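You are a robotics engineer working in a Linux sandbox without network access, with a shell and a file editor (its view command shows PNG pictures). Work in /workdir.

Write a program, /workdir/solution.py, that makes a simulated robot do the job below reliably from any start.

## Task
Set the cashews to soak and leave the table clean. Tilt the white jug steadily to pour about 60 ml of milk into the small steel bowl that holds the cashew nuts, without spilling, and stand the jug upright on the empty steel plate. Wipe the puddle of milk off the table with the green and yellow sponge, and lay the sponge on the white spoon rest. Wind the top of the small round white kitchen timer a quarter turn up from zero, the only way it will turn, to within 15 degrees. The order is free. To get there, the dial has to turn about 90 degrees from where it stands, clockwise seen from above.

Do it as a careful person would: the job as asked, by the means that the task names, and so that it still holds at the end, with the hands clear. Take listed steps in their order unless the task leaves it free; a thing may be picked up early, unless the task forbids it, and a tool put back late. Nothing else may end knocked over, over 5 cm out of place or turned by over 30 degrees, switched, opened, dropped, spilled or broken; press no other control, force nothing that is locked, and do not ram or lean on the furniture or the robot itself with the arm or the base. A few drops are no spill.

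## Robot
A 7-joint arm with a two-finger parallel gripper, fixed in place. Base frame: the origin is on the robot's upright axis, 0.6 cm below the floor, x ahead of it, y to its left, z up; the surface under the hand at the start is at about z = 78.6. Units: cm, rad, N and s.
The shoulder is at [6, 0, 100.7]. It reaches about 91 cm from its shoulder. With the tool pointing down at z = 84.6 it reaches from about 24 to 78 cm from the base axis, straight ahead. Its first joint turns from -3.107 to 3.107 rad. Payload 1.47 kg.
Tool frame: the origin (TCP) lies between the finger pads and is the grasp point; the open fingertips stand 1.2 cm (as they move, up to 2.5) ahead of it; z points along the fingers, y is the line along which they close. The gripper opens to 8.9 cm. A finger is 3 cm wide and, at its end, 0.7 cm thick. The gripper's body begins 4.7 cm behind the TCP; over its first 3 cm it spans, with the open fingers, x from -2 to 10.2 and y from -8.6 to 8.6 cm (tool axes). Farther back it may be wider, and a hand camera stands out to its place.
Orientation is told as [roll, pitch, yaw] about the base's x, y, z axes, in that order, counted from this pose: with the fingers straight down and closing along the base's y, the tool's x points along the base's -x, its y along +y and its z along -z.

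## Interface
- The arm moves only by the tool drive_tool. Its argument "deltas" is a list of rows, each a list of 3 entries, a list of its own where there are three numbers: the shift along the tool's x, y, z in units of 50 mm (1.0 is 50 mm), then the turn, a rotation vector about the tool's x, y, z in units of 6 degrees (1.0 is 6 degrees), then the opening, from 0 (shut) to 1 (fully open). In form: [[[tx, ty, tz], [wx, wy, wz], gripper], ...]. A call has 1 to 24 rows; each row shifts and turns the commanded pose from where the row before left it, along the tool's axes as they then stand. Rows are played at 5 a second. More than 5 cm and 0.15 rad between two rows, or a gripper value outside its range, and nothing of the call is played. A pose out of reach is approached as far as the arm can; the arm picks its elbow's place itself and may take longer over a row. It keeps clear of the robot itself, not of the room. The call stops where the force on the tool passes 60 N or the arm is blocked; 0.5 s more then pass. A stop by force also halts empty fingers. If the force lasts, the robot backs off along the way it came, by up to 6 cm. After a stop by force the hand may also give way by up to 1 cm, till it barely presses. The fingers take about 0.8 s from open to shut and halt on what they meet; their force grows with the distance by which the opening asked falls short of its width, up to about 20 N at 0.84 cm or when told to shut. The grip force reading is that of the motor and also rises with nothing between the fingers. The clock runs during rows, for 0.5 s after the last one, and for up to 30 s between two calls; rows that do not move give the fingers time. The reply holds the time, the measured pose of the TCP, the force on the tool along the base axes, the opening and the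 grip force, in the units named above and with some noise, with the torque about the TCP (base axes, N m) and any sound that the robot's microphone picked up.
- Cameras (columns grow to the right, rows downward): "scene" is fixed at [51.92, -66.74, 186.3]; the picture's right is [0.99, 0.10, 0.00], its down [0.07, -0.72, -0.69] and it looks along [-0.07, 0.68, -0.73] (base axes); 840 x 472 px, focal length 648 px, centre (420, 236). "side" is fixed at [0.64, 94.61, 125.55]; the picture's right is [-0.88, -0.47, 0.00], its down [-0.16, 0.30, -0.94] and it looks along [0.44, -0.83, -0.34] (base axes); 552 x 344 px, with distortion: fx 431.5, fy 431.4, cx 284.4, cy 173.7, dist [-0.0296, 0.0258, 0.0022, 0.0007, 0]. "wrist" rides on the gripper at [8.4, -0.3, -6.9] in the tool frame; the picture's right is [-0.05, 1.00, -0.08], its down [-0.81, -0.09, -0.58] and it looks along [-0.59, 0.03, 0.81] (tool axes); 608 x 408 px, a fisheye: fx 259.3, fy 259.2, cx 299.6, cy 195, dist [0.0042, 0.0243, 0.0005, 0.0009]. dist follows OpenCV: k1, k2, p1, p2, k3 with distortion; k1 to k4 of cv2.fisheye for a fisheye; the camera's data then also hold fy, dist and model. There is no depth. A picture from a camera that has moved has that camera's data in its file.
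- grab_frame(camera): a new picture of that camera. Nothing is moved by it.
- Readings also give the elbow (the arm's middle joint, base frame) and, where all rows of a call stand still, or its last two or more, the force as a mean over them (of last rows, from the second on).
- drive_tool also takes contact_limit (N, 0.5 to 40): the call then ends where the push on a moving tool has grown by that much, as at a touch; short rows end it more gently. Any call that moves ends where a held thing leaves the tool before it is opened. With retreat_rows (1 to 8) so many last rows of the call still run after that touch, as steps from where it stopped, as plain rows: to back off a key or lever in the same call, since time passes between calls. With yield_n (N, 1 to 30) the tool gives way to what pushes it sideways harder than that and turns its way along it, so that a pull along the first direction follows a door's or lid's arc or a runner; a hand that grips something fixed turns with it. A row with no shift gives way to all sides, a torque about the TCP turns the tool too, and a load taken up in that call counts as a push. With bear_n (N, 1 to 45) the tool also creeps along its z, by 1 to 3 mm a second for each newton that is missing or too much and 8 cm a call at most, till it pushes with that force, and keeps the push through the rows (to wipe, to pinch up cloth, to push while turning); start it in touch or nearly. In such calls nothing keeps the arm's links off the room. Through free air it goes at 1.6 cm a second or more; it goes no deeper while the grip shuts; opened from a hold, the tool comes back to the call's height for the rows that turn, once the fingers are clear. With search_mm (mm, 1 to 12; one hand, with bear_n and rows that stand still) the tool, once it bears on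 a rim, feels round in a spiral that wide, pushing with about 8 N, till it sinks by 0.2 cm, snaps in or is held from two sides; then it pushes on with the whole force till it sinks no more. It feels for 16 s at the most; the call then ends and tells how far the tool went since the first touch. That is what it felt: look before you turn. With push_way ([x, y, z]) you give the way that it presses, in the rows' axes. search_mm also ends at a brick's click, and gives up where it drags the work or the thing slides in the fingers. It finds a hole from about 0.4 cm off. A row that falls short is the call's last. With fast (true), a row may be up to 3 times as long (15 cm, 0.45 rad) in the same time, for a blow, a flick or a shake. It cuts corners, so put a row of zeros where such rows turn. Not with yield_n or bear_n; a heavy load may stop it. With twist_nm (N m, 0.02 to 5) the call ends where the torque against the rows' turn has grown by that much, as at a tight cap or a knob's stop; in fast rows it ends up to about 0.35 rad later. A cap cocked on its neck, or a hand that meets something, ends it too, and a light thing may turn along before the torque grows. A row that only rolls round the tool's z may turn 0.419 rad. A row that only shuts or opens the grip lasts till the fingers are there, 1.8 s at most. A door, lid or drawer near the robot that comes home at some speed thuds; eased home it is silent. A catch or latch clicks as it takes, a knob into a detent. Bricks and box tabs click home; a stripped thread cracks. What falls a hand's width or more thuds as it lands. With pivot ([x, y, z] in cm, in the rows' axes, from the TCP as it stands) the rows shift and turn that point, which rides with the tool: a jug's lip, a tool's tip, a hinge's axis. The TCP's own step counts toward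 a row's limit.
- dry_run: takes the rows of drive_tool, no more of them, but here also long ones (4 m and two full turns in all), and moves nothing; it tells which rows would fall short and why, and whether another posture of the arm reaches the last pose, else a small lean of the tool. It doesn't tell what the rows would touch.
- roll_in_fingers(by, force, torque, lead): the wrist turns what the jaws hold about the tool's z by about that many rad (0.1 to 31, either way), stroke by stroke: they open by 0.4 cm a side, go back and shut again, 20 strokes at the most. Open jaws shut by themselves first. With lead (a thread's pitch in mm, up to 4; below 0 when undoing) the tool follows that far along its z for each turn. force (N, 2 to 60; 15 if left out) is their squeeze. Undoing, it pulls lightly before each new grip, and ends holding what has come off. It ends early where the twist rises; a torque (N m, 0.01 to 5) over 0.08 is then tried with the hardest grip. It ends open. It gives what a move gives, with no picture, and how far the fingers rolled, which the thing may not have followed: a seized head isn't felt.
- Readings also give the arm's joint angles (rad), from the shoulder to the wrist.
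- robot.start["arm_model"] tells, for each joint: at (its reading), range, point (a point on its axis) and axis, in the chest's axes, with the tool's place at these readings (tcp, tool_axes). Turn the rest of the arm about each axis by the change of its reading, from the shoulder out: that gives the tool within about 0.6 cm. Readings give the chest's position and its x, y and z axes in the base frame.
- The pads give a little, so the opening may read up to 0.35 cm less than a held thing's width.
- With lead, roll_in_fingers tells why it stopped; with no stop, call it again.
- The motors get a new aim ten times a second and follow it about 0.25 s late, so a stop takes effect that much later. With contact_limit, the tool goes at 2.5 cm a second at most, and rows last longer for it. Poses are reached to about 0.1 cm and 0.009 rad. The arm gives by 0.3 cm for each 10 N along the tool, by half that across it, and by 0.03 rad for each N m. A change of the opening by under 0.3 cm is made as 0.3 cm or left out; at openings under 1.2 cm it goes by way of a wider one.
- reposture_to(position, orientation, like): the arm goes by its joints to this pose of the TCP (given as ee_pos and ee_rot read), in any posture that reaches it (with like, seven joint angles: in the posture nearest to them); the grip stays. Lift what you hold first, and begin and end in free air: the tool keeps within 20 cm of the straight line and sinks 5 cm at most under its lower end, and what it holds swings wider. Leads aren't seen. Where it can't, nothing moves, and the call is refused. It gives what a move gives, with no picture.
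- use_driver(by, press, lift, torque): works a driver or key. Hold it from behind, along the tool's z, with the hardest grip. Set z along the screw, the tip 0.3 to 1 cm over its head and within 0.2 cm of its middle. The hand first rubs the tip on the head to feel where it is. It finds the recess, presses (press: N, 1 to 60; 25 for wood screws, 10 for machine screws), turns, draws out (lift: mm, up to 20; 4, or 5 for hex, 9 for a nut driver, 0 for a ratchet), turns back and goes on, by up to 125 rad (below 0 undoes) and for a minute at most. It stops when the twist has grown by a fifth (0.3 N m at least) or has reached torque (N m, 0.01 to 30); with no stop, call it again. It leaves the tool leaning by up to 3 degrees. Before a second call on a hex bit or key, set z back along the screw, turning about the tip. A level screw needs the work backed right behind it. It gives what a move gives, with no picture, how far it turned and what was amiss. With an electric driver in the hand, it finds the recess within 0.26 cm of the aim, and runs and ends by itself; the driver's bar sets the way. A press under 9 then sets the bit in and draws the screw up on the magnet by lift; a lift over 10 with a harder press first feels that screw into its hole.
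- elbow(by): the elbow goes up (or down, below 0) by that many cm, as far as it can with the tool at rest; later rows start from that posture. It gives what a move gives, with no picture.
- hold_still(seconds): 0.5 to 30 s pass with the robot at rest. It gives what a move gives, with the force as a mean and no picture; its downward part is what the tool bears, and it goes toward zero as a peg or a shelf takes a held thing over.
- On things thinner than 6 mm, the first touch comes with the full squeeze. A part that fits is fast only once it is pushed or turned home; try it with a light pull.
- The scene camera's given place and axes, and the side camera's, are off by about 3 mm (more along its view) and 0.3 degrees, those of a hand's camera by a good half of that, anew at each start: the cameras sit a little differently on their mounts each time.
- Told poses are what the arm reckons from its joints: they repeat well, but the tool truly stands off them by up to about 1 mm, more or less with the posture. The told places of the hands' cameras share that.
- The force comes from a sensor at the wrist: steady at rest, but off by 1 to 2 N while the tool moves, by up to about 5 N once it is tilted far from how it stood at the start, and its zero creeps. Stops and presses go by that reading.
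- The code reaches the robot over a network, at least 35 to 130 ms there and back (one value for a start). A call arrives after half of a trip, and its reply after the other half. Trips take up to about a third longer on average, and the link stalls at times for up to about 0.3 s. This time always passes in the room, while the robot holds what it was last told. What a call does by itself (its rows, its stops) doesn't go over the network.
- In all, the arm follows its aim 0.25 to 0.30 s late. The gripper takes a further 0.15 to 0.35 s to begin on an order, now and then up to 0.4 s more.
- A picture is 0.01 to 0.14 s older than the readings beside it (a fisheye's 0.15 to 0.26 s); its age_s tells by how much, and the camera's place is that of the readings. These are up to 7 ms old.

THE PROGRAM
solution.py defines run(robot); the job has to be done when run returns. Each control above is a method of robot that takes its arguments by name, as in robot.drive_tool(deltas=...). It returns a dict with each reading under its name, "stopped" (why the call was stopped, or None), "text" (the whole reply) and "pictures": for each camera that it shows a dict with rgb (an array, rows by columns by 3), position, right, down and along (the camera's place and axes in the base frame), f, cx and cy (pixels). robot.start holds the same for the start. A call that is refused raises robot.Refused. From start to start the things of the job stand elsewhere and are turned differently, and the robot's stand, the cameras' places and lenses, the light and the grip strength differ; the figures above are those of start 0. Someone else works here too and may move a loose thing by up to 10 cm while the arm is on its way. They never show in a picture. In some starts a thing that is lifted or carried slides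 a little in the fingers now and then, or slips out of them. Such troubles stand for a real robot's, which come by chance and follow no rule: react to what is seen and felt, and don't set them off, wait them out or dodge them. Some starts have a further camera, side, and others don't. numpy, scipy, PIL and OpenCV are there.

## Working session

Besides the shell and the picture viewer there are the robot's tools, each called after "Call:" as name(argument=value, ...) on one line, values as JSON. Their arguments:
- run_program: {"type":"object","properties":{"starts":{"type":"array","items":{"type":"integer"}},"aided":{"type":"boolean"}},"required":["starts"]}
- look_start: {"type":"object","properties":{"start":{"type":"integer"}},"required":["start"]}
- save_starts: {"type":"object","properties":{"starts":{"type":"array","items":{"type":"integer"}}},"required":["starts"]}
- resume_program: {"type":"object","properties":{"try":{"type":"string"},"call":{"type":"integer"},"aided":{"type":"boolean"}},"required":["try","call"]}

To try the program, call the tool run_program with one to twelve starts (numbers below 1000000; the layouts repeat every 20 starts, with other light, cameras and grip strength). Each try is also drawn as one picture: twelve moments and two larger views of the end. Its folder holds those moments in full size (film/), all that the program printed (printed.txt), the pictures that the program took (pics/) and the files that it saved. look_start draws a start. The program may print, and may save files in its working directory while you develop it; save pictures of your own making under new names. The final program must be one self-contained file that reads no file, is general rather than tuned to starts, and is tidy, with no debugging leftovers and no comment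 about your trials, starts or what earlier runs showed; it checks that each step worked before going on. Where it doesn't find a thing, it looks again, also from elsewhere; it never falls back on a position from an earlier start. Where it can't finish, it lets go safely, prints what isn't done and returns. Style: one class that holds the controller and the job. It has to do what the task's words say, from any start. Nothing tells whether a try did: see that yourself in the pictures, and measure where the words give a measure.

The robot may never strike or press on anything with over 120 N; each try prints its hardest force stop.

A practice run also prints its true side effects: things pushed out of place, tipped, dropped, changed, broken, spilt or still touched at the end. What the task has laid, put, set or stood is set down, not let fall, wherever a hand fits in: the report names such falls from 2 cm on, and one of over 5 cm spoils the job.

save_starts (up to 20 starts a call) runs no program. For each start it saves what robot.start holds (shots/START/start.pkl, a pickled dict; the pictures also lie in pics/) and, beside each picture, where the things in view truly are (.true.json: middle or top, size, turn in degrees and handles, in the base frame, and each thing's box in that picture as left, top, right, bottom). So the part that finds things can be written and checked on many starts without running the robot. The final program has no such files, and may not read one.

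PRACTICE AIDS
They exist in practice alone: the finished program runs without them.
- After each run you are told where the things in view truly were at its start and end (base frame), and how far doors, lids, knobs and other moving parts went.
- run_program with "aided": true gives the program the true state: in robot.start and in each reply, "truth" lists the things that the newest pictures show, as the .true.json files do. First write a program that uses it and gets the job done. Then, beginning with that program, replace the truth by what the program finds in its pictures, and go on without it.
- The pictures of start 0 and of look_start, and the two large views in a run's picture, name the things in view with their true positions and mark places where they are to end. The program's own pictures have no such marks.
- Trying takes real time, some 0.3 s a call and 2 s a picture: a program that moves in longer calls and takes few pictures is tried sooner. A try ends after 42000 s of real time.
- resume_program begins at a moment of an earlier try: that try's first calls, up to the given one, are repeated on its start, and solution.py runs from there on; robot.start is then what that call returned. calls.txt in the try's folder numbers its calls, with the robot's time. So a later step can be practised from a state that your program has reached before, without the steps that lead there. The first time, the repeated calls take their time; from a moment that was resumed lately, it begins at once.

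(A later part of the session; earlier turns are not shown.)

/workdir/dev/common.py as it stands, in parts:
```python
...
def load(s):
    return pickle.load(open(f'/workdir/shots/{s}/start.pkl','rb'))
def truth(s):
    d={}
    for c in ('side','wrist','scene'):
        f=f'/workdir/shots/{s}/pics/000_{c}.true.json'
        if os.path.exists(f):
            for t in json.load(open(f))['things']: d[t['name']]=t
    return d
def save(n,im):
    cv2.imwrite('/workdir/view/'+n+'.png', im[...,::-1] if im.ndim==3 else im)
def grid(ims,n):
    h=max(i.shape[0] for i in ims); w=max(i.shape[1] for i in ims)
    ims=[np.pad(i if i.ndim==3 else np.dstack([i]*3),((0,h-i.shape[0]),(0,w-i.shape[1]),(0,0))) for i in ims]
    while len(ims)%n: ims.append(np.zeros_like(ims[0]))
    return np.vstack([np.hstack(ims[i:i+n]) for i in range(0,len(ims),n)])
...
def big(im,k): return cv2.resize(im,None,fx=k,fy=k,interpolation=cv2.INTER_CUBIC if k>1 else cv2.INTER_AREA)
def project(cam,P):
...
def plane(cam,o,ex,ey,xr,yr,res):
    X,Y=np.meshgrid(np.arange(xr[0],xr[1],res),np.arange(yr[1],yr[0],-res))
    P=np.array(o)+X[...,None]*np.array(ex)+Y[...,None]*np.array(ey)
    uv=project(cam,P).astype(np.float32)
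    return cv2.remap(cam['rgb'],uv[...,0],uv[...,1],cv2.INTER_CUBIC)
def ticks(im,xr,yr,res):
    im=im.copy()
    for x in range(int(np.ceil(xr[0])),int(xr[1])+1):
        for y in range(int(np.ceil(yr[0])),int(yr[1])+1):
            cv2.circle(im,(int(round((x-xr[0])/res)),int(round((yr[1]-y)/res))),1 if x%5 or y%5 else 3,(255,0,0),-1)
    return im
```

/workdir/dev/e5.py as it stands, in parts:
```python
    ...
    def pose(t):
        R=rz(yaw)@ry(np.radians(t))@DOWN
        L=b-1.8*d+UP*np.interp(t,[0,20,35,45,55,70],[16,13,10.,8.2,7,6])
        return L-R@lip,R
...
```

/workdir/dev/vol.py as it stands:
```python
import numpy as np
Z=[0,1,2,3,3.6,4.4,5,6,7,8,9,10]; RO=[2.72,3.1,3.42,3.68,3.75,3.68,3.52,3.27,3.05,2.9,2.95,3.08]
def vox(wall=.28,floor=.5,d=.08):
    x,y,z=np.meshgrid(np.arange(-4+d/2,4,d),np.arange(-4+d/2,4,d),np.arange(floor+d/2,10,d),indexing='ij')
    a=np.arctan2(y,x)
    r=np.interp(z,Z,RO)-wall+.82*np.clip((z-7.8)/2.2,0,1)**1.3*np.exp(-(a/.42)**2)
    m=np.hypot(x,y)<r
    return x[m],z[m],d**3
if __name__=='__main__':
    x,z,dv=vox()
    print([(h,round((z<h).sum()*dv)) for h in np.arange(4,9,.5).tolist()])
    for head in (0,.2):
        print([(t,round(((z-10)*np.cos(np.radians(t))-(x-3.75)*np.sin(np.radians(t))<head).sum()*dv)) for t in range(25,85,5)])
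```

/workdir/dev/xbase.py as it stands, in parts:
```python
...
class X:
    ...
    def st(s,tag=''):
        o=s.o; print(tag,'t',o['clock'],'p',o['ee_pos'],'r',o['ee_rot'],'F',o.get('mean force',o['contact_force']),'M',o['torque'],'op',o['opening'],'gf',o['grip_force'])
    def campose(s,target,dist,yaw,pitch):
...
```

```bash
cd /workdir/dev
cat >> common.py <<'E'
def data(f):
    D={}
    for p in pickle.load(open(f,'rb')):
        p['rgb']=cv2.imdecode(p['rgb'],1)
        for k in ('position','right','down','along'): p[k]=np.array(p[k],float)
        D[p['tag']]=p
    return D
def datas(pat='0*'):
    return sorted(glob.glob(f'/workdir/runs/{pat}/data.pkl'))
def poses(T):
    z=T['milk jug']['foot_top_z'][0] if 'steel serving plate' not in T else T['steel serving plate']['foot_top_z'][0]; o={}
    j=T['milk jug']; a=np.radians(j['yaw']); o['jug']=np.array([j['centre'][0]-1.83*np.cos(a),j['centre'][1]-1.83*np.sin(a),z,a])
    for k,n in (('bowl','cashew bowl'),('plate','steel serving plate'),('timer','dial'),('puddle','puddle'),('rest','spoon rest')):
        if n in T: o[k]=np.array([*T[n]['centre'][:2],z,np.radians(T[n].get('yaw',0))])
    t=T['sponge']; k=np.array(t['corners'])[:,:2]
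    e=k[1]-k[0] if np.linalg.norm(k[1]-k[0])>np.linalg.norm(k[2]-k[1]) else k[2]-k[1]
    o['sponge']=np.array([*t['centre'][:2],z,np.arctan2(e[1],e[0])])
    return o
def top(p,pose,h,xr,yr,res):
    a=pose[3]; return plane(p,pose[:3]+[0,0,h],[np.cos(a),np.sin(a),0],[-np.sin(a),np.cos(a),0],xr,yr,res)
E
python3 -c "
from common import *
I=[]
for f in datas():
    D=data(f)
    for t in ('jug2','jug4'):
        p=D[t];I.append(top(p,poses(p['truth'])['jug'],10,(-4.5,4),(-3.8,3.8),.03))
save('a',grid(I,6))"
```

```text
(no output)
```

View /workdir/view/a.png

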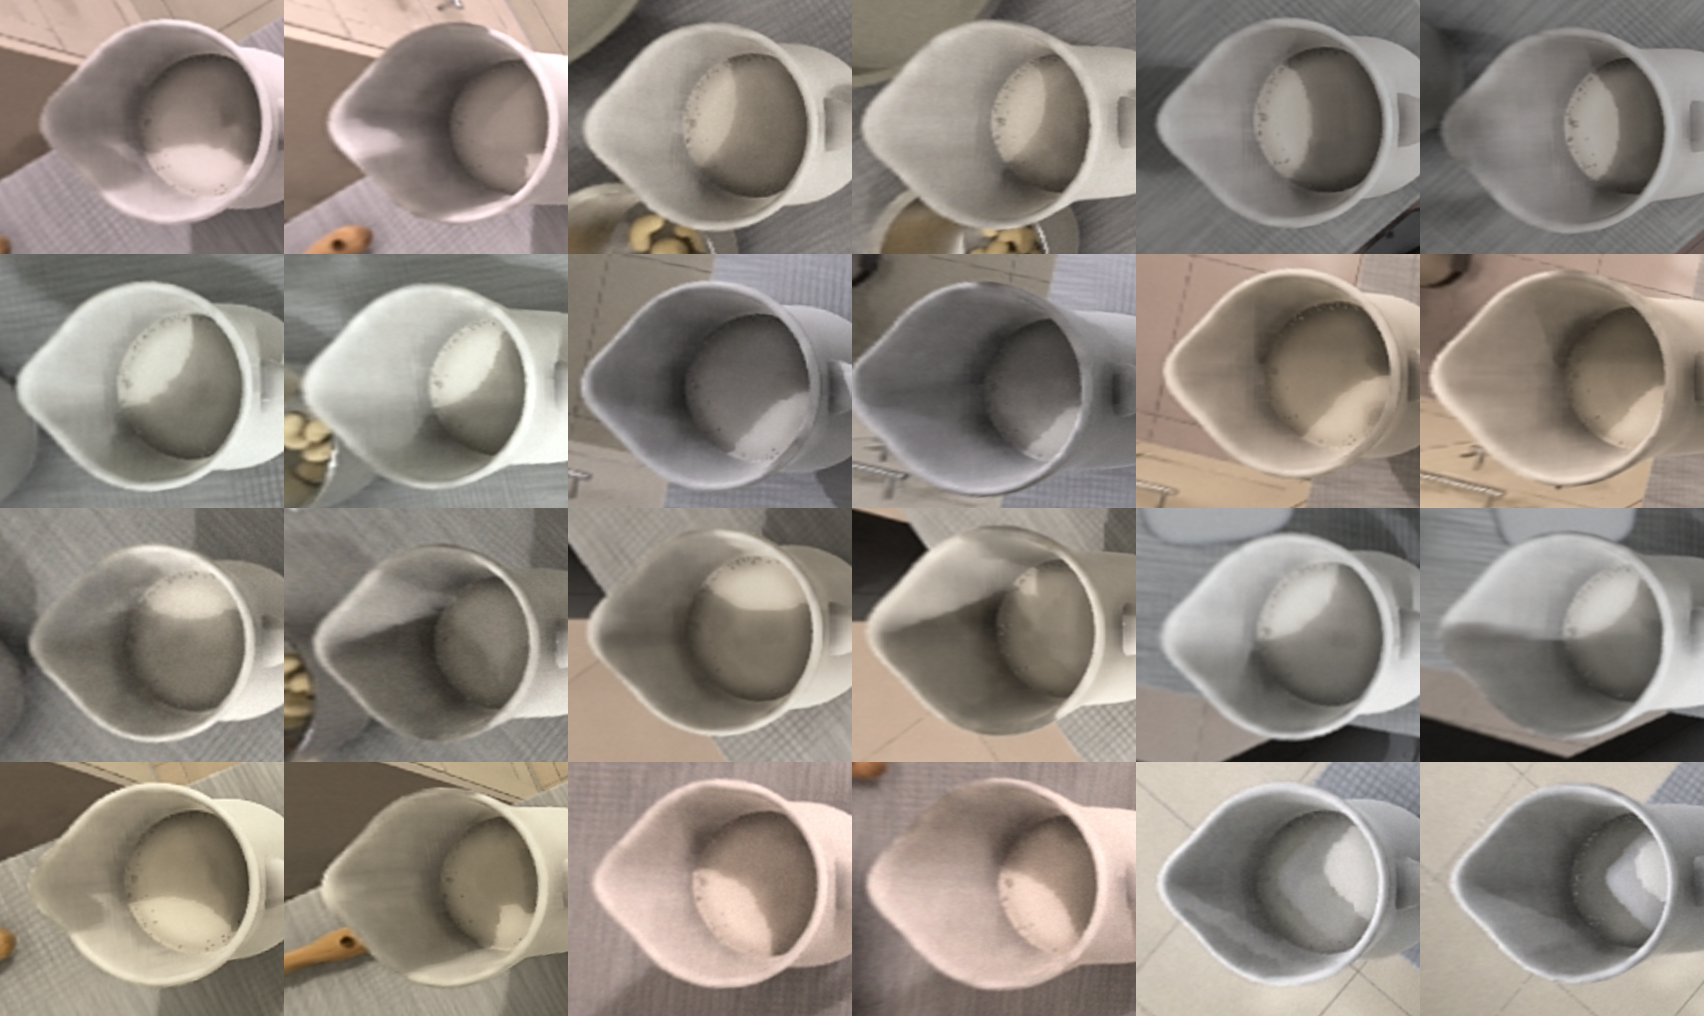

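```bash
cd /workdir/dev && python3 -c "
from common import *
D=data(datas()[3]); P=poses(D['timer3']['truth'])
def tk(p,k,h,xr,yr,res): return ticks(top(p,P[k],h,xr,yr,res),xr,yr,res)
def sidev(p,pose,xr,yr,res):
    d=pose[:3]-p['position']; d[2]=0; d/=np.linalg.norm(d)
    return ticks(plane(p,pose[:3],np.cross(d,[0,0,1]),[0,0,1],xr,yr,res),xr,yr,res)
A=tk(D['rest0'],'rest',1.6,(-12,12),(-6,6),.03)
S=load(0)['pictures']['side']; P0=poses(truth(0)); a=P0['rest'][3]
B=ticks(plane(S,P0['rest'][:3],[np.cos(a),np.sin(a),0],[0,0,1],(-12,12),(-4,8),.03),(-12,12),(-4,8),.03)
C=tk(D['bowl0'],'bowl',4.1,(-6,6),(-6,6),.03)
E=tk(D['rest0'],'plate',2.4,(-12,12),(-12,12),.06)
F=sidev(S,P0['timer'],(-6,6),(-3,9),.03)
G=tk(D['timer1'],'timer',3.5,(-6,6),(-6,6),.03)
H=np.hstack([big(D['survey%d'%i]['rgb'],533/608) for i in range(3)])
save('a',np.vstack([np.hstack([A,B])[:,:1599],np.hstack([C,E,F,G])[:,:1599],H]))"
```

```text
(no output)
```

View /workdir/view/a.png

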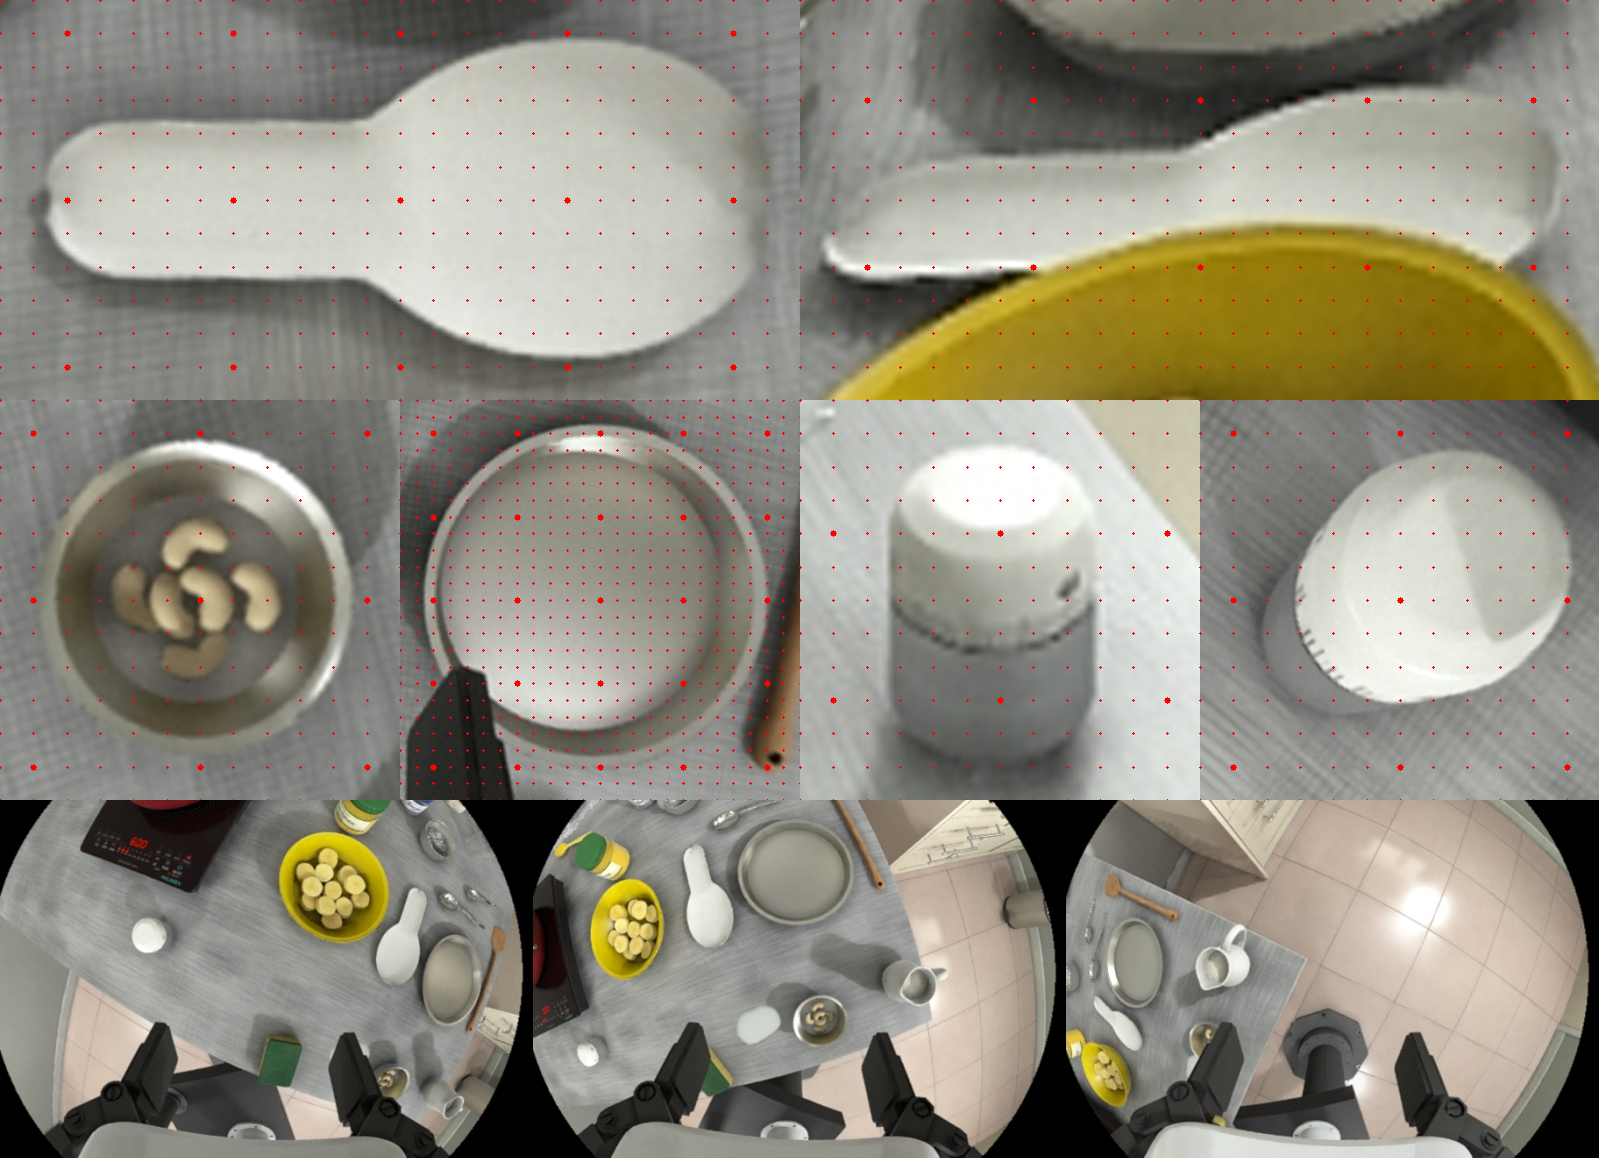

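```bash
cd /workdir/dev && python3 -c "
from common import *
I=[];J=[]
for f in datas():
    D=data(f);P=poses(D['timer3']['truth'])
    I.append(top(D['puddle0'],P['puddle'],0,(-9,9),(-9,9),.065))
    a=np.radians(np.arange(0,360,1.3));z=np.arange(5.2,1.5,-.06)
    A,Z=np.meshgrid(a,z);Q=P['timer'][:3]+np.dstack([3.1*np.cos(A),3.1*np.sin(A),Z])
    r=[]
    for i in (1,2,3):
        p=D['timer%d'%i];uv=project(p,Q).astype(np.float32);im=cv2.remap(p['rgb'],uv[...,0],uv[...,1],1)
        e=p['position']-Q; im[(e[...,0]*np.cos(A)+e[...,1]*np.sin(A))<0]=0; r.append(im)
    J.append(np.vstack(r))
save('a',np.vstack([grid(I,6),grid(J,6)]))"
```

```text
(no output)
```

View /workdir/view/a.png

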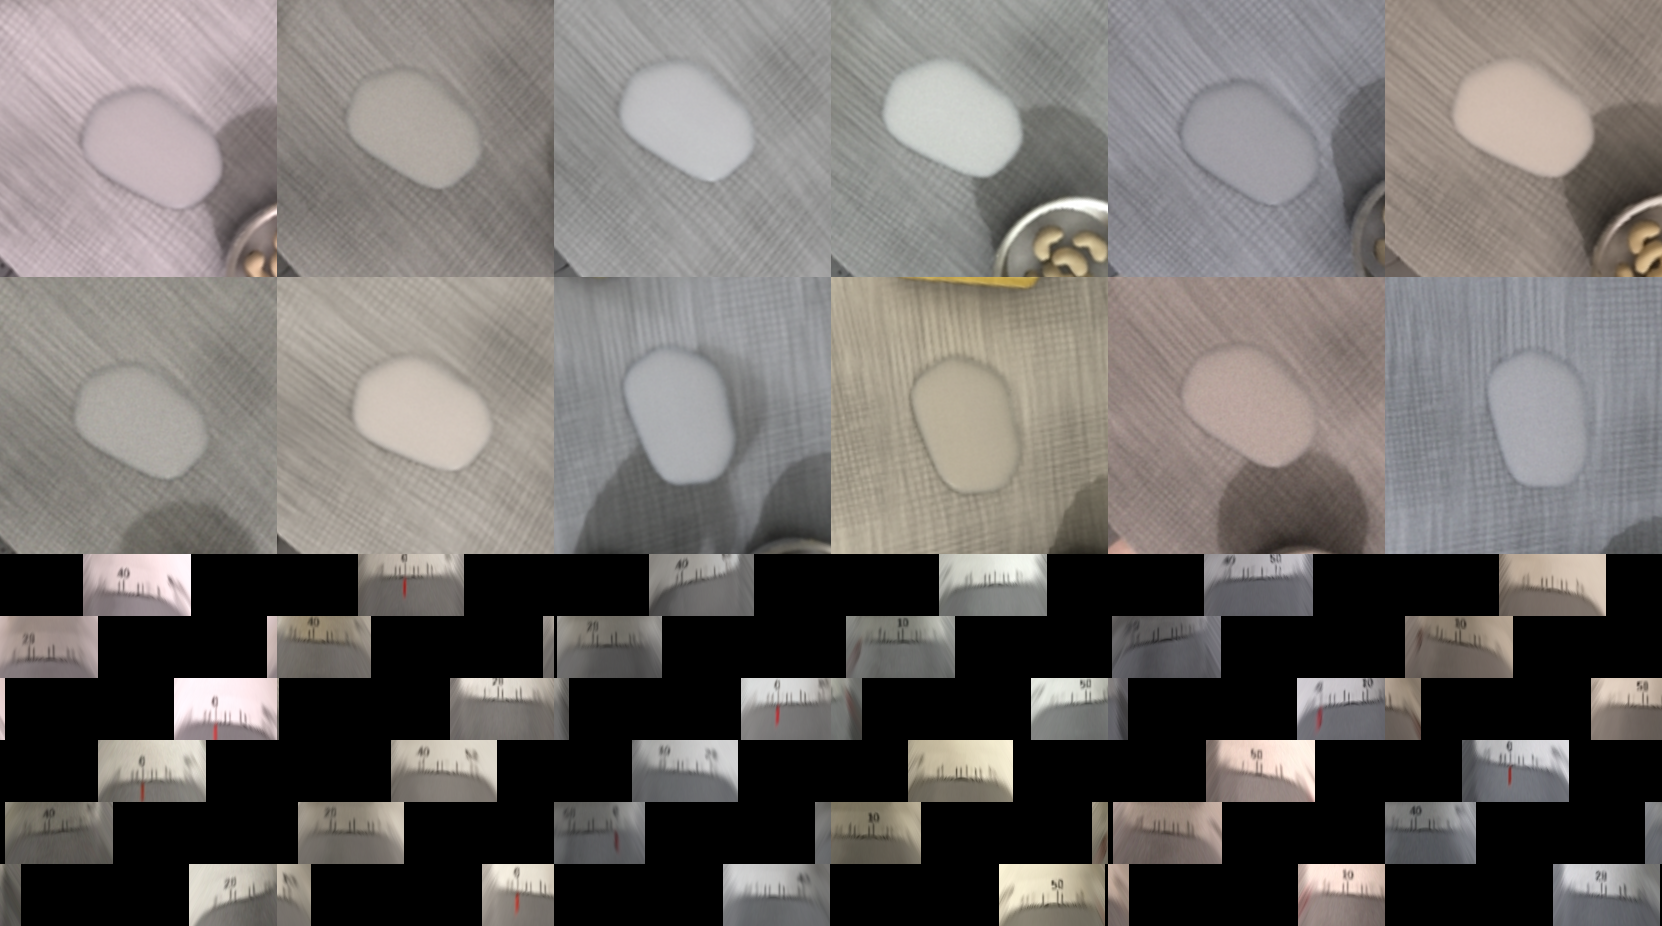

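```bash
cd /workdir/dev && cat > p0_head.py <<'E'
"""Soak the cashews, wipe up the puddle and wind the timer.

Things are found by matching their outlines to the edges in several pictures.
A place is (x, y, z of the foot, yaw) in the base frame. Units: cm, rad, N, ml.
"""
from types import SimpleNamespace

import cv2
import numpy as np
from scipy.spatial.transform import Rotation

UP = np.array([0.0, 0.0, 1.0])
DOWN = np.diag([-1.0, 1.0, -1.0])
NOMINAL_TABLE = 78.2
FULL_OPENING = 8.9

# The jug's x axis points to its handle. Its wall is listed as (height, outer radius).
JUG_WALL = np.array([(0, 2.72), (1, 3.1), (2, 3.42), (3, 3.68), (3.6, 3.75), (4.4, 3.68),
                     (5, 3.52), (6, 3.27), (7, 3.05), (8, 2.9), (9, 2.95), (10, 3.08)])
JUG_HANDLE = np.array([(3.1, 8.2), (4.2, 8.65), (5.3, 8.65), (6.3, 8.15), (6.95, 7.3), (7.15, 6.3),
                       (6.85, 5.1), (6.0, 3.9), (4.9, 3.05), (3.7, 2.7)])
JUG_HEIGHT = 10.0
JUG_THICKNESS = 0.28
JUG_LIP = 3.9
BOWL_RADIUS, BOWL_HEIGHT = 4.75, 4.1
PLATE_RADIUS, PLATE_HEIGHT = 10.45, 2.4
SPONGE_SIZE = np.array([9.0, 6.0, 3.2])
TIMER_RADIUS, TIMER_SEAM, TIMER_HEIGHT = 3.1, 3.5, 6.1
REST_HEIGHT = 1.6


# ---------------------------------------------------------------- geometry

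def turn_about(axis, angle):
    return Rotation.from_euler(axis, angle).as_matrix()


def hand(yaw, lean=0.0):
    """Tool axes with the camera's side towards yaw; lean swings the fingers towards that side."""
    return turn_about("z", yaw + np.pi) @ turn_about("y", lean) @ DOWN


def heading(yaw):
    return np.array([np.cos(yaw), np.sin(yaw), 0.0])


def bearing(vector):
    return np.arctan2(vector[1], vector[0])


def wrap(angle, period=2 * np.pi):
    return (angle + period / 2) % period - period / 2


def apart(a, b):
    """Distance in the table's plane."""
    return np.linalg.norm(np.asarray(a)[..., :2] - np.asarray(b)[..., :2], axis=-1)


def placed(points, places):
    """Points of a thing in the base frame, for one place or for an array of places."""
    places = np.asarray(places, np.float32)[..., None, :]
    x, y, z = np.asarray(points, np.float32).T
    cos, sin = np.cos(places[..., 3]), np.sin(places[..., 3])
    return np.stack([places[..., 0] + cos * x - sin * y,
                     places[..., 1] + sin * x + cos * y, places[..., 2] + z], -1)


def ring(radius, z, count=32):
    angle = np.linspace(0, 2 * np.pi, count + 1)
    return np.stack([radius * np.cos(angle), radius * np.sin(angle), np.full(count + 1, z)], -1)


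def disc(radius, z):
    return np.vstack([[(0, 0, z)], ring(radius / 2, z, 5)[1:], ring(radius, z, 10)[1:]])


def box(low, high):
    return np.array(np.meshgrid(*zip(low, high)), float).reshape(3, -1).T


def line(corners, spacing):
    """Evenly spaced points along a polyline."""
    corners = np.asarray(corners, float)
    run = np.r_[0, np.cumsum(np.linalg.norm(np.diff(corners, axis=0), axis=1))]
    at = np.linspace(0, run[-1], max(2, int(round(run[-1] / spacing)) + 1))
    return np.stack([np.interp(at, run, column) for column in corners.T], -1)


def grid_around(centre, radius, step):
    ticks = np.arange(-int(radius / step), int(radius / step) + 1) * step
    points = np.stack(np.meshgrid(ticks, ticks, [0.0]), -1).reshape(-1, 3)
    return points[np.linalg.norm(points, axis=1) <= radius] + np.asarray(centre)[:3]


# ---------------------------------------------------------------- shapes

def spout_bulge(angle, z):
    """How far the spout stands out of the jug's round wall."""
    rise = np.clip((z - 7.8) / (JUG_HEIGHT - 7.8), 0, 1) ** 1.3
    return (JUG_LIP - JUG_WALL[-1, 1]) * rise * np.exp(-(wrap(angle - np.pi) / 0.4) ** 2)


def jug_bore(z):
    return np.interp(z, *JUG_WALL.T) - JUG_THICKNESS


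def shape(lines, solids, patches, yaws, radius, height):
    """lines: edges seen from any side; solids: convex parts that make the silhouette;
    patches: points with the tone expected there; yaws: the turns to try."""
    return SimpleNamespace(lines=lines, solids=solids, patches=patches, yaws=np.radians(yaws),
                           radius=radius, height=height)


def jug_shape():
    mouth = JUG_WALL[-1, 1] + spout_bulge(np.linspace(0, 2 * np.pi, 49), JUG_HEIGHT)
    rims = [ring(mouth, JUG_HEIGHT - 0.1, 48), ring(mouth - JUG_THICKNESS, JUG_HEIGHT - 0.05, 48)]
    spine = np.insert(JUG_HANDLE, 1, 0, axis=1)
    hoops = [ring(radius, z) for z, radius in JUG_WALL]
    body = [np.vstack(hoops[:8]), np.vstack(hoops[7:10]), np.vstack([hoops[9], rims[0]])]
    knot = np.vstack([box((-0.28, -0.55, -0.28), (0.28, 0.55, 0.28)),
                      np.diag([0.44, 0.63, 0.44]), -np.diag([0.44, 0.63, 0.44])])
    handle = [np.vstack([a + knot, b + knot]) for a, b in zip(spine, spine[1:])]
    sides = [spine[:7] + (0, y, 0) for y in (-0.62, 0.62)]
    skin = np.vstack([disc(2.5, 8), spine[1:6]])
    return shape(rims + sides, body + handle, {"pale": skin}, range(0, 360, 15), 3.9, JUG_HEIGHT)


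def rest_shape():
    half = np.array([(5.8, 0), (5.6, 1.7), (4.7, 3.05), (3.3, 4.1), (1.7, 4.65), (0, 4.78), (-1.9, 4.6),
                     (-3.8, 3.9), (-5.2, 3.0), (-6.1, 2.38), (-13.8, 2.33), (-15.0, 1.75), (-15.7, 0.7)])
    edge = np.insert(np.vstack([half, half[::-1] * (1, -1)]), 2, REST_HEIGHT, axis=1)
    skin = np.vstack([disc(3.6, 1.0), line([(-6, 0, 1), (-14, 0, 1)], 1.2)])
    return shape([edge], [], {"white": skin}, range(0, 360, 8), 5.3, 2.8)


def sponge_shape(size, tone):
    x, y = size[:2] / 2
    quarter = np.array([(x, y - 0.5), (x - 0.5, y)])
    corners = np.vstack([quarter, quarter[::-1] * (-1, 1), -quarter, quarter[::-1] * (1, -1), quarter[:1]])
    top, foot = (np.insert(corners, 2, z, axis=1) for z in (size[2] - 0.15, 0.15))
    skin = disc(0.75, size[2]) * (x, y, 1)
    return shape([top], [np.vstack([top, foot])], {tone: skin}, range(0, 180, 12), x, size[2])


def timer_shape():
    hoops = [ring(2.9, 0), ring(TIMER_RADIUS, 0.5), ring(TIMER_RADIUS, 4.9), ring(2.8, 5.6),
             ring(2.2, TIMER_HEIGHT)]
    return shape([ring(2.95, 5.2)], [np.vstack(hoops)], {"white": disc(1.9, TIMER_HEIGHT)}, [0],
                 TIMER_RADIUS, TIMER_HEIGHT)


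SHAPES = {
    "jug": jug_shape(),
    "rest": rest_shape(),
    "timer": timer_shape(),
    "sponge": sponge_shape(SPONGE_SIZE, "green"),
    "bowl": shape([ring(BOWL_RADIUS, BOWL_HEIGHT - 0.1), ring(4.3, BOWL_HEIGHT - 0.1)], [],
                  {"nutty": disc(2.4, 2.2)}, [0], BOWL_RADIUS, BOWL_HEIGHT),
    "plate": shape([ring(PLATE_RADIUS, PLATE_HEIGHT - 0.1, 48), ring(9.7, PLATE_HEIGHT - 0.1, 48)], [],
                   {"plain": disc(6.5, 0.4)}, [0], PLATE_RADIUS, PLATE_HEIGHT),
    "puddle": shape([ring(1, 0.05) * (4.85, 3.55, 1)], [], {"plain": disc(1, 0.1) * (3.5, 2.3, 1)},
                    range(0, 180, 20), 4.8, 0.1),
}
E
cat > p1_vision.py <<'E'


# ---------------------------------------------------------------- pictures

def project(view, points):
    """Pixels of points in the base frame; what lies behind the camera falls outside the picture."""
    local = (np.asarray(points, np.float32) - np.float32(view.eye)) @ np.float32(view.axes)
    x, y, z = local[..., 0], local[..., 1], local[..., 2]
    k = view.dist
    if view.fisheye:
        across = np.hypot(x, y) + 1e-6
        angle = np.minimum(np.arctan2(across, z), 1.6)
        sq = angle * angle
        gain = angle * (1 + sq * (k[0] + sq * (k[1] + sq * (k[2] + sq * k[3])))) / across
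        u, v = x * gain, y * gain
    else:
        z = np.maximum(z, 0.7 * np.hypot(x, y) + 1e-6)
        x, y = x / z, y / z
        sq = x * x + y * y
        gain = 1 + sq * (k[0] + sq * (k[1] + sq * k[4]))
        u = x * gain + 2 * k[2] * x * y + k[3] * (sq + 2 * x * x)
        v = y * gain + 2 * k[3] * x * y + k[2] * (sq + 2 * y * y)
    return np.stack([view.fx * u + view.cx, view.fy * v + view.cy], -1)


def sample(image, pixels):
    """Interpolated values of an image; zero outside of it."""
    flat = np.asarray(pixels, np.float32).reshape(-1, 2)
    width = min(len(flat), 4096)
    table = np.pad(flat, ((0, -len(flat) % width), (0, 0))).reshape(-1, width, 2)
    values = cv2.remap(image, table, None, cv2.INTER_LINEAR).reshape((-1,) + image.shape[2:])
    return values[:len(flat)].reshape(pixels.shape[:-1] + image.shape[2:])


def blur(image, sigma):
    return cv2.GaussianBlur(image, (0, 0), sigma)


def ramp(value, zero, one):
    return np.clip((value - zero) / (one - zero), 0, 1)


def shadow_of(view, solids):
    """Mask of the pixels that convex solids cover."""
    mask = np.zeros(view.rgb.shape[:2], np.uint8)
    for solid in solids:
        cv2.fillConvexPoly(mask, cv2.convexHull(np.int32(np.round(project(view, solid)))), 1)
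    return mask


def edge_field(log):
    """Strength and direction of edges as a doubled angle, so that either polarity counts alike."""
    layers = np.dstack([blur(log.mean(2), 0.8), blur(log[..., ::2] - log[..., 1:2], 1.3) * 0.8])
    gx, gy = (cv2.Scharr(layers, -1, dx, 1 - dx) / 32 for dx in (1, 0))
    xx, yy, xy = (gx * gx).sum(2), (gy * gy).sum(2), (gx * gy).sum(2)
    norm = np.sqrt(xx + yy + 1e-9) * (np.sqrt(blur(xx + yy, 2.5)) + 0.015) * 1.25
    return np.dstack([(xx - yy) / norm, 2 * xy / norm])


def tone_maps(view, log):
    """How well each pixel fits each tone, measured against the colour of its surroundings."""
    small = view.rgb[::8, ::8].copy()
    shut = view.clear[::8, ::8] < 0.5
    small[shut] = np.median(small[~shut], axis=0)
    around = cv2.resize(cv2.medianBlur(small, 25), view.rgb.shape[1::-1])
    red, green, blue = np.moveaxis(blur(log, 1.0) - np.log(np.float32(around) + 10), 2, 0)
    light, warm, leaf = (red + green + blue) / 3, (red + green) / 2 - blue, green - np.maximum(red, blue)
    neutral = ramp(np.maximum(np.abs(warm), 2 * np.abs(red - green)), 0.45, 0.25)
    grey = blur(log.mean(2), 1.0)
    rough = blur(np.abs(grey - blur(grey, 2.0)), 1.5)
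    return {"green": ramp(leaf, 0.05, 0.2),
            "yellow": ramp(warm, 0.3, 0.55),
            "nutty": ramp(warm, 0.03, 0.2) * ramp(warm, 0.9, 0.6),
            "white": ramp(light, -0.05, 0.2) * neutral,
            "pale": ramp(light, -0.9, -0.5) * neutral,
            "plain": ramp(rough, 0.009, 0.002) * ramp(light, -0.7, -0.4) * neutral}


def make_view(picture, screens=(), shift=0.0):
    """A picture prepared for matching. screens: solids that hide part of it; shift corrects its place."""
    view = SimpleNamespace(
        rgb=np.ascontiguousarray(picture["rgb"], np.uint8), eye=np.array(picture["position"], float) + shift,
        axes=np.array([picture["right"], picture["down"], picture["along"]], float).T,
        fx=float(picture["f"]), fy=float(picture.get("fy", picture["f"])),
        cx=float(picture["cx"]), cy=float(picture["cy"]), fisheye=picture.get("model") == "fisheye",
        dist=[float(k) for k in picture.get("dist", [0] * 5)])
    hidden = shadow_of(view, screens)
    if view.fisheye:
        hidden |= cv2.morphologyEx(np.uint8(blur(view.rgb, 1).max(2) < 10), cv2.MORPH_OPEN, np.ones((9, 9)))
    view.clear = np.float32(1 - cv2.dilate(hidden, np.ones((7, 7))))
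    view.log = np.log(np.float32(view.rgb) + 10)
    edges = edge_field(view.log) * view.clear[..., None]
    view.sharp = np.dstack([edges, view.clear])
    view.broad = np.dstack([1.8 * blur(edges, 2.2), view.clear])
    view.tones = {name: np.dstack([tone * view.clear, view.clear]) for name, tone in tone_maps(view, view.log).items()}
    return view


# ---------------------------------------------------------------- matching

def strokes(lines, spacing):
    """Cuts lines into short strokes: an array of (start, end)."""
    cut = [line(corners, spacing) for corners in lines]
    return np.concatenate([np.stack([points[:-1], points[1:]], 1) for points in cut])


def outline(form, place, view):
    """The strokes that a thing shows to a camera: its lines and its silhouette."""
    parts = [strokes(form.lines, 0.5)]
    if form.solids:
        solids = [placed(solid, place) for solid in form.solids]
        hulls = [cv2.convexHull(project(view, solid), returnPoints=False)[:, 0] for solid in solids]
        rim = strokes([solid[np.r_[hull, hull[0]]] for solid, hull in zip(form.solids, hulls)], 0.4)
        inside = cv2.erode(shadow_of(view, solids), np.ones((5, 5)))
        parts.append(rim[sample(inside, project(view, placed(rim.mean(1), place))) == 0])
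    return np.concatenate(parts)


def edge_support(view, field, starts, ends):
    """For each stroke, how well an edge runs along it, and whether it is in sight."""
    a, b = project(view, starts), project(view, ends)
    values = sample(field, (a + b) / 2)
    dx, dy = b[..., 0] - a[..., 0], b[..., 1] - a[..., 1]
    support = (values[..., 0] * (dy * dy - dx * dx) - values[..., 1] * 2 * dx * dy) / (dx * dx + dy * dy + 1e-9)
    return support, values[..., 2]


def edge_score(views, outlines, places, broad=False):
    total, seen = 0.0, 0.0
    for view, marks in zip(views, outlines):
        support, clear = edge_support(view, view.broad if broad else view.sharp,
                                      placed(marks[:, 0], places), placed(marks[:, 1], places))
        total, seen = total + support.mean(-1), seen + clear.mean(-1)
    return total / np.maximum(seen, 0.3 + 0.3 * len(views))


def tone_score(views, form, places):
    sums = sum(sample(view.tones[tone], project(view, placed(points, places))).mean(-2)
               for view in views for tone, points in form.patches.items())
    return sums[..., 0] / np.maximum(sums[..., 1], 0.3)


def refine(form, place, views, free_height=False):
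    """Climbs to the best fit near a place. Returns the place and its score."""
    place = np.array(place, float)
    ways = np.array(np.meshgrid([0, -1, 1], [0, -1, 1], [0, -1, 1] if free_height else [0],
                                [0, -0.2, 0.2] if len(form.yaws) > 1 else [0])).reshape(4, -1).T
    for step, broad in ((0.4, True), (0.2, True), (0.12, False), (0.04, False)):
        outlines = [outline(form, place, view) for view in views]
        for _ in range(6):
            scores = edge_score(views, outlines, place + step * ways, broad)
            place = place + step * ways[scores.argmax()]
            if scores.argmax() == 0:
                break
    return place, float(scores.max() * (0.3 + 0.7 * tone_score(views, form, place)))


def search(form, spots, views, count=4):
    """The best few fits of a thing among spots on the table, best first, as (place, score)."""
    yaws = form.yaws
    places = np.c_[np.repeat(spots, len(yaws), 0), np.tile(yaws, len(spots))]
    if len(places) > 20000:
        rough = np.max([tone_score(views, form, places[i::len(yaws)])
                        for i in range(0, len(yaws), len(yaws) // 3 + 1)], 0)
        rough = rough * np.max([edge_score(views, [strokes(form.lines[:1], 1.5)] * len(views), places[i::len(yaws)], True)
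                                + 0.25 for i in range(0, len(yaws), len(yaws) // 3 + 1)], 0)
        places = places[np.repeat(rough >= np.sort(rough)[-20000 // len(yaws)], len(yaws))]
    marks = [strokes(form.lines, max(1.2, form.radius / 4))] * len(views)
    scores = edge_score(views, marks, places, True) * (0.3 + 0.7 * tone_score(views, form, places))
    fits = []
    for _ in range(count):
        best = places[scores.argmax()]
        fits.append(refine(form, best, views))
        alike = np.abs(wrap(places[:, 3] - best[3])) < (0.8 if yaws[-1] > np.pi else 4)
        scores[(apart(places, best) < 3) & alike] = -1
    return sorted(fits, key=lambda fit: -fit[1])


# ---------------------------------------------------------------- the hand

def finger_reach(opening):
    """How far the fingertips stand ahead of the TCP."""
    return np.interp(opening, [0, 3, 5.2, 6.2, 7.2, FULL_OPENING], [2.5, 2.45, 2.2, 2.0, 1.75, 1.2])


def hand_solids(opening):
    """Convex parts of the gripper in the tool frame."""
    gap, tip = opening / 2, finger_reach(opening)
    finger = np.vstack([box((-1.6, gap, tip), (1.6, gap + 0.9, tip)), box((-1.6, gap, tip - 4), (1.6, gap + 1.6, tip - 4))])
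    link = box((-1.7, gap - 0.6, -5.0), (1.7, gap + 3.2, tip - 3.2))
    knuckle = box((-1.7, 3.5, -7.5), (1.7, gap + 4.2, -4.5))
    palm = [box((-2.0, y, -7.5), (3.5, y + 2.2, -4.6)) for y in (-4.4, -2.2, 0, 2.2)]
    return [part * (1, side, 1) for part in (finger, link, knuckle) for side in (-1, 1)] + palm
E
cat > t1.py <<'E'
from common import *
exec(open('p0_head.py').read()+open('p1_vision.py').read())
def mk(p,shift=np.zeros(3)):
    t,R=p['tool']
    return make_view(p,[s@R.T+t for s in hand_solids(p['opening'])],R@shift if p.get('model')=='fisheye' else 0)
def tp(T):
    P=poses(T); P['rest'][:3]+=5.1*heading(P['rest'][3]); return P
def draw(v,form,place,im=None,k=1,col=(255,0,0)):
    im=big(v.rgb,k).copy() if im is None else im
    for u in project(v,placed(outline(form,place,v).mean(1),place)): cv2.circle(im,tuple(np.int32((u+.5)*k)),1 if k>1 else 0,col,-1)
    return im
if __name__=='__main__':
  import time
  for f in datas():
    D=data(f);P=tp(D['timer3']['truth']); t=time.time()
    V=[mk(D[k]) for k in ('survey0','survey1','survey2','scene2')]
    g=grid_around((0,0,NOMINAL_TABLE),88,1.); g=g[(apart(g,(0,0))>24)&(g[:,0]+.45*g[:,1]>0)]
    o=''
    for k,form in SHAPES.items():
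        r=search(form,g,V,5)
        ok=[x for x in r if apart(x[0],P[k])<2.5]; bad=[x for x in r if apart(x[0],P[k])>=2.5]
        o+=' %s %s|%s'%(k[:3],('%.2f %.1f'%(ok[0][1],apart(ok[0][0],P[k]))+(' %d'%np.degrees(wrap(ok[0][0][3]-P[k][3])) if k=='jug' else '')) if ok else 'MISS','%.2f'%bad[0][1] if bad else '-')
    print(f[-11:-9],o,round(time.time()-t))
E
python3 t1.py; python3 -c "
from t1 import *
I=[]
for f in datas()[:6]:
    D=data(f);P=tp(D['timer3']['truth']);v=mk(D['bowl0']);im=v.rgb.copy();im[v.clear<.5,2]=200
    for k in SHAPES: draw(v,SHAPES[k],refine(SHAPES[k],P[k],[v])[0],im)
    I.append(im)
save('a',grid(I,3))"
```

```text
Traceback (most recent call last):
  File "/workdir/dev/t1.py", line 16, in <module>
    V=[mk(D[k]) for k in ('survey0','survey1','survey2','scene2')]
          ~^^^
KeyError: 'scene2'
```

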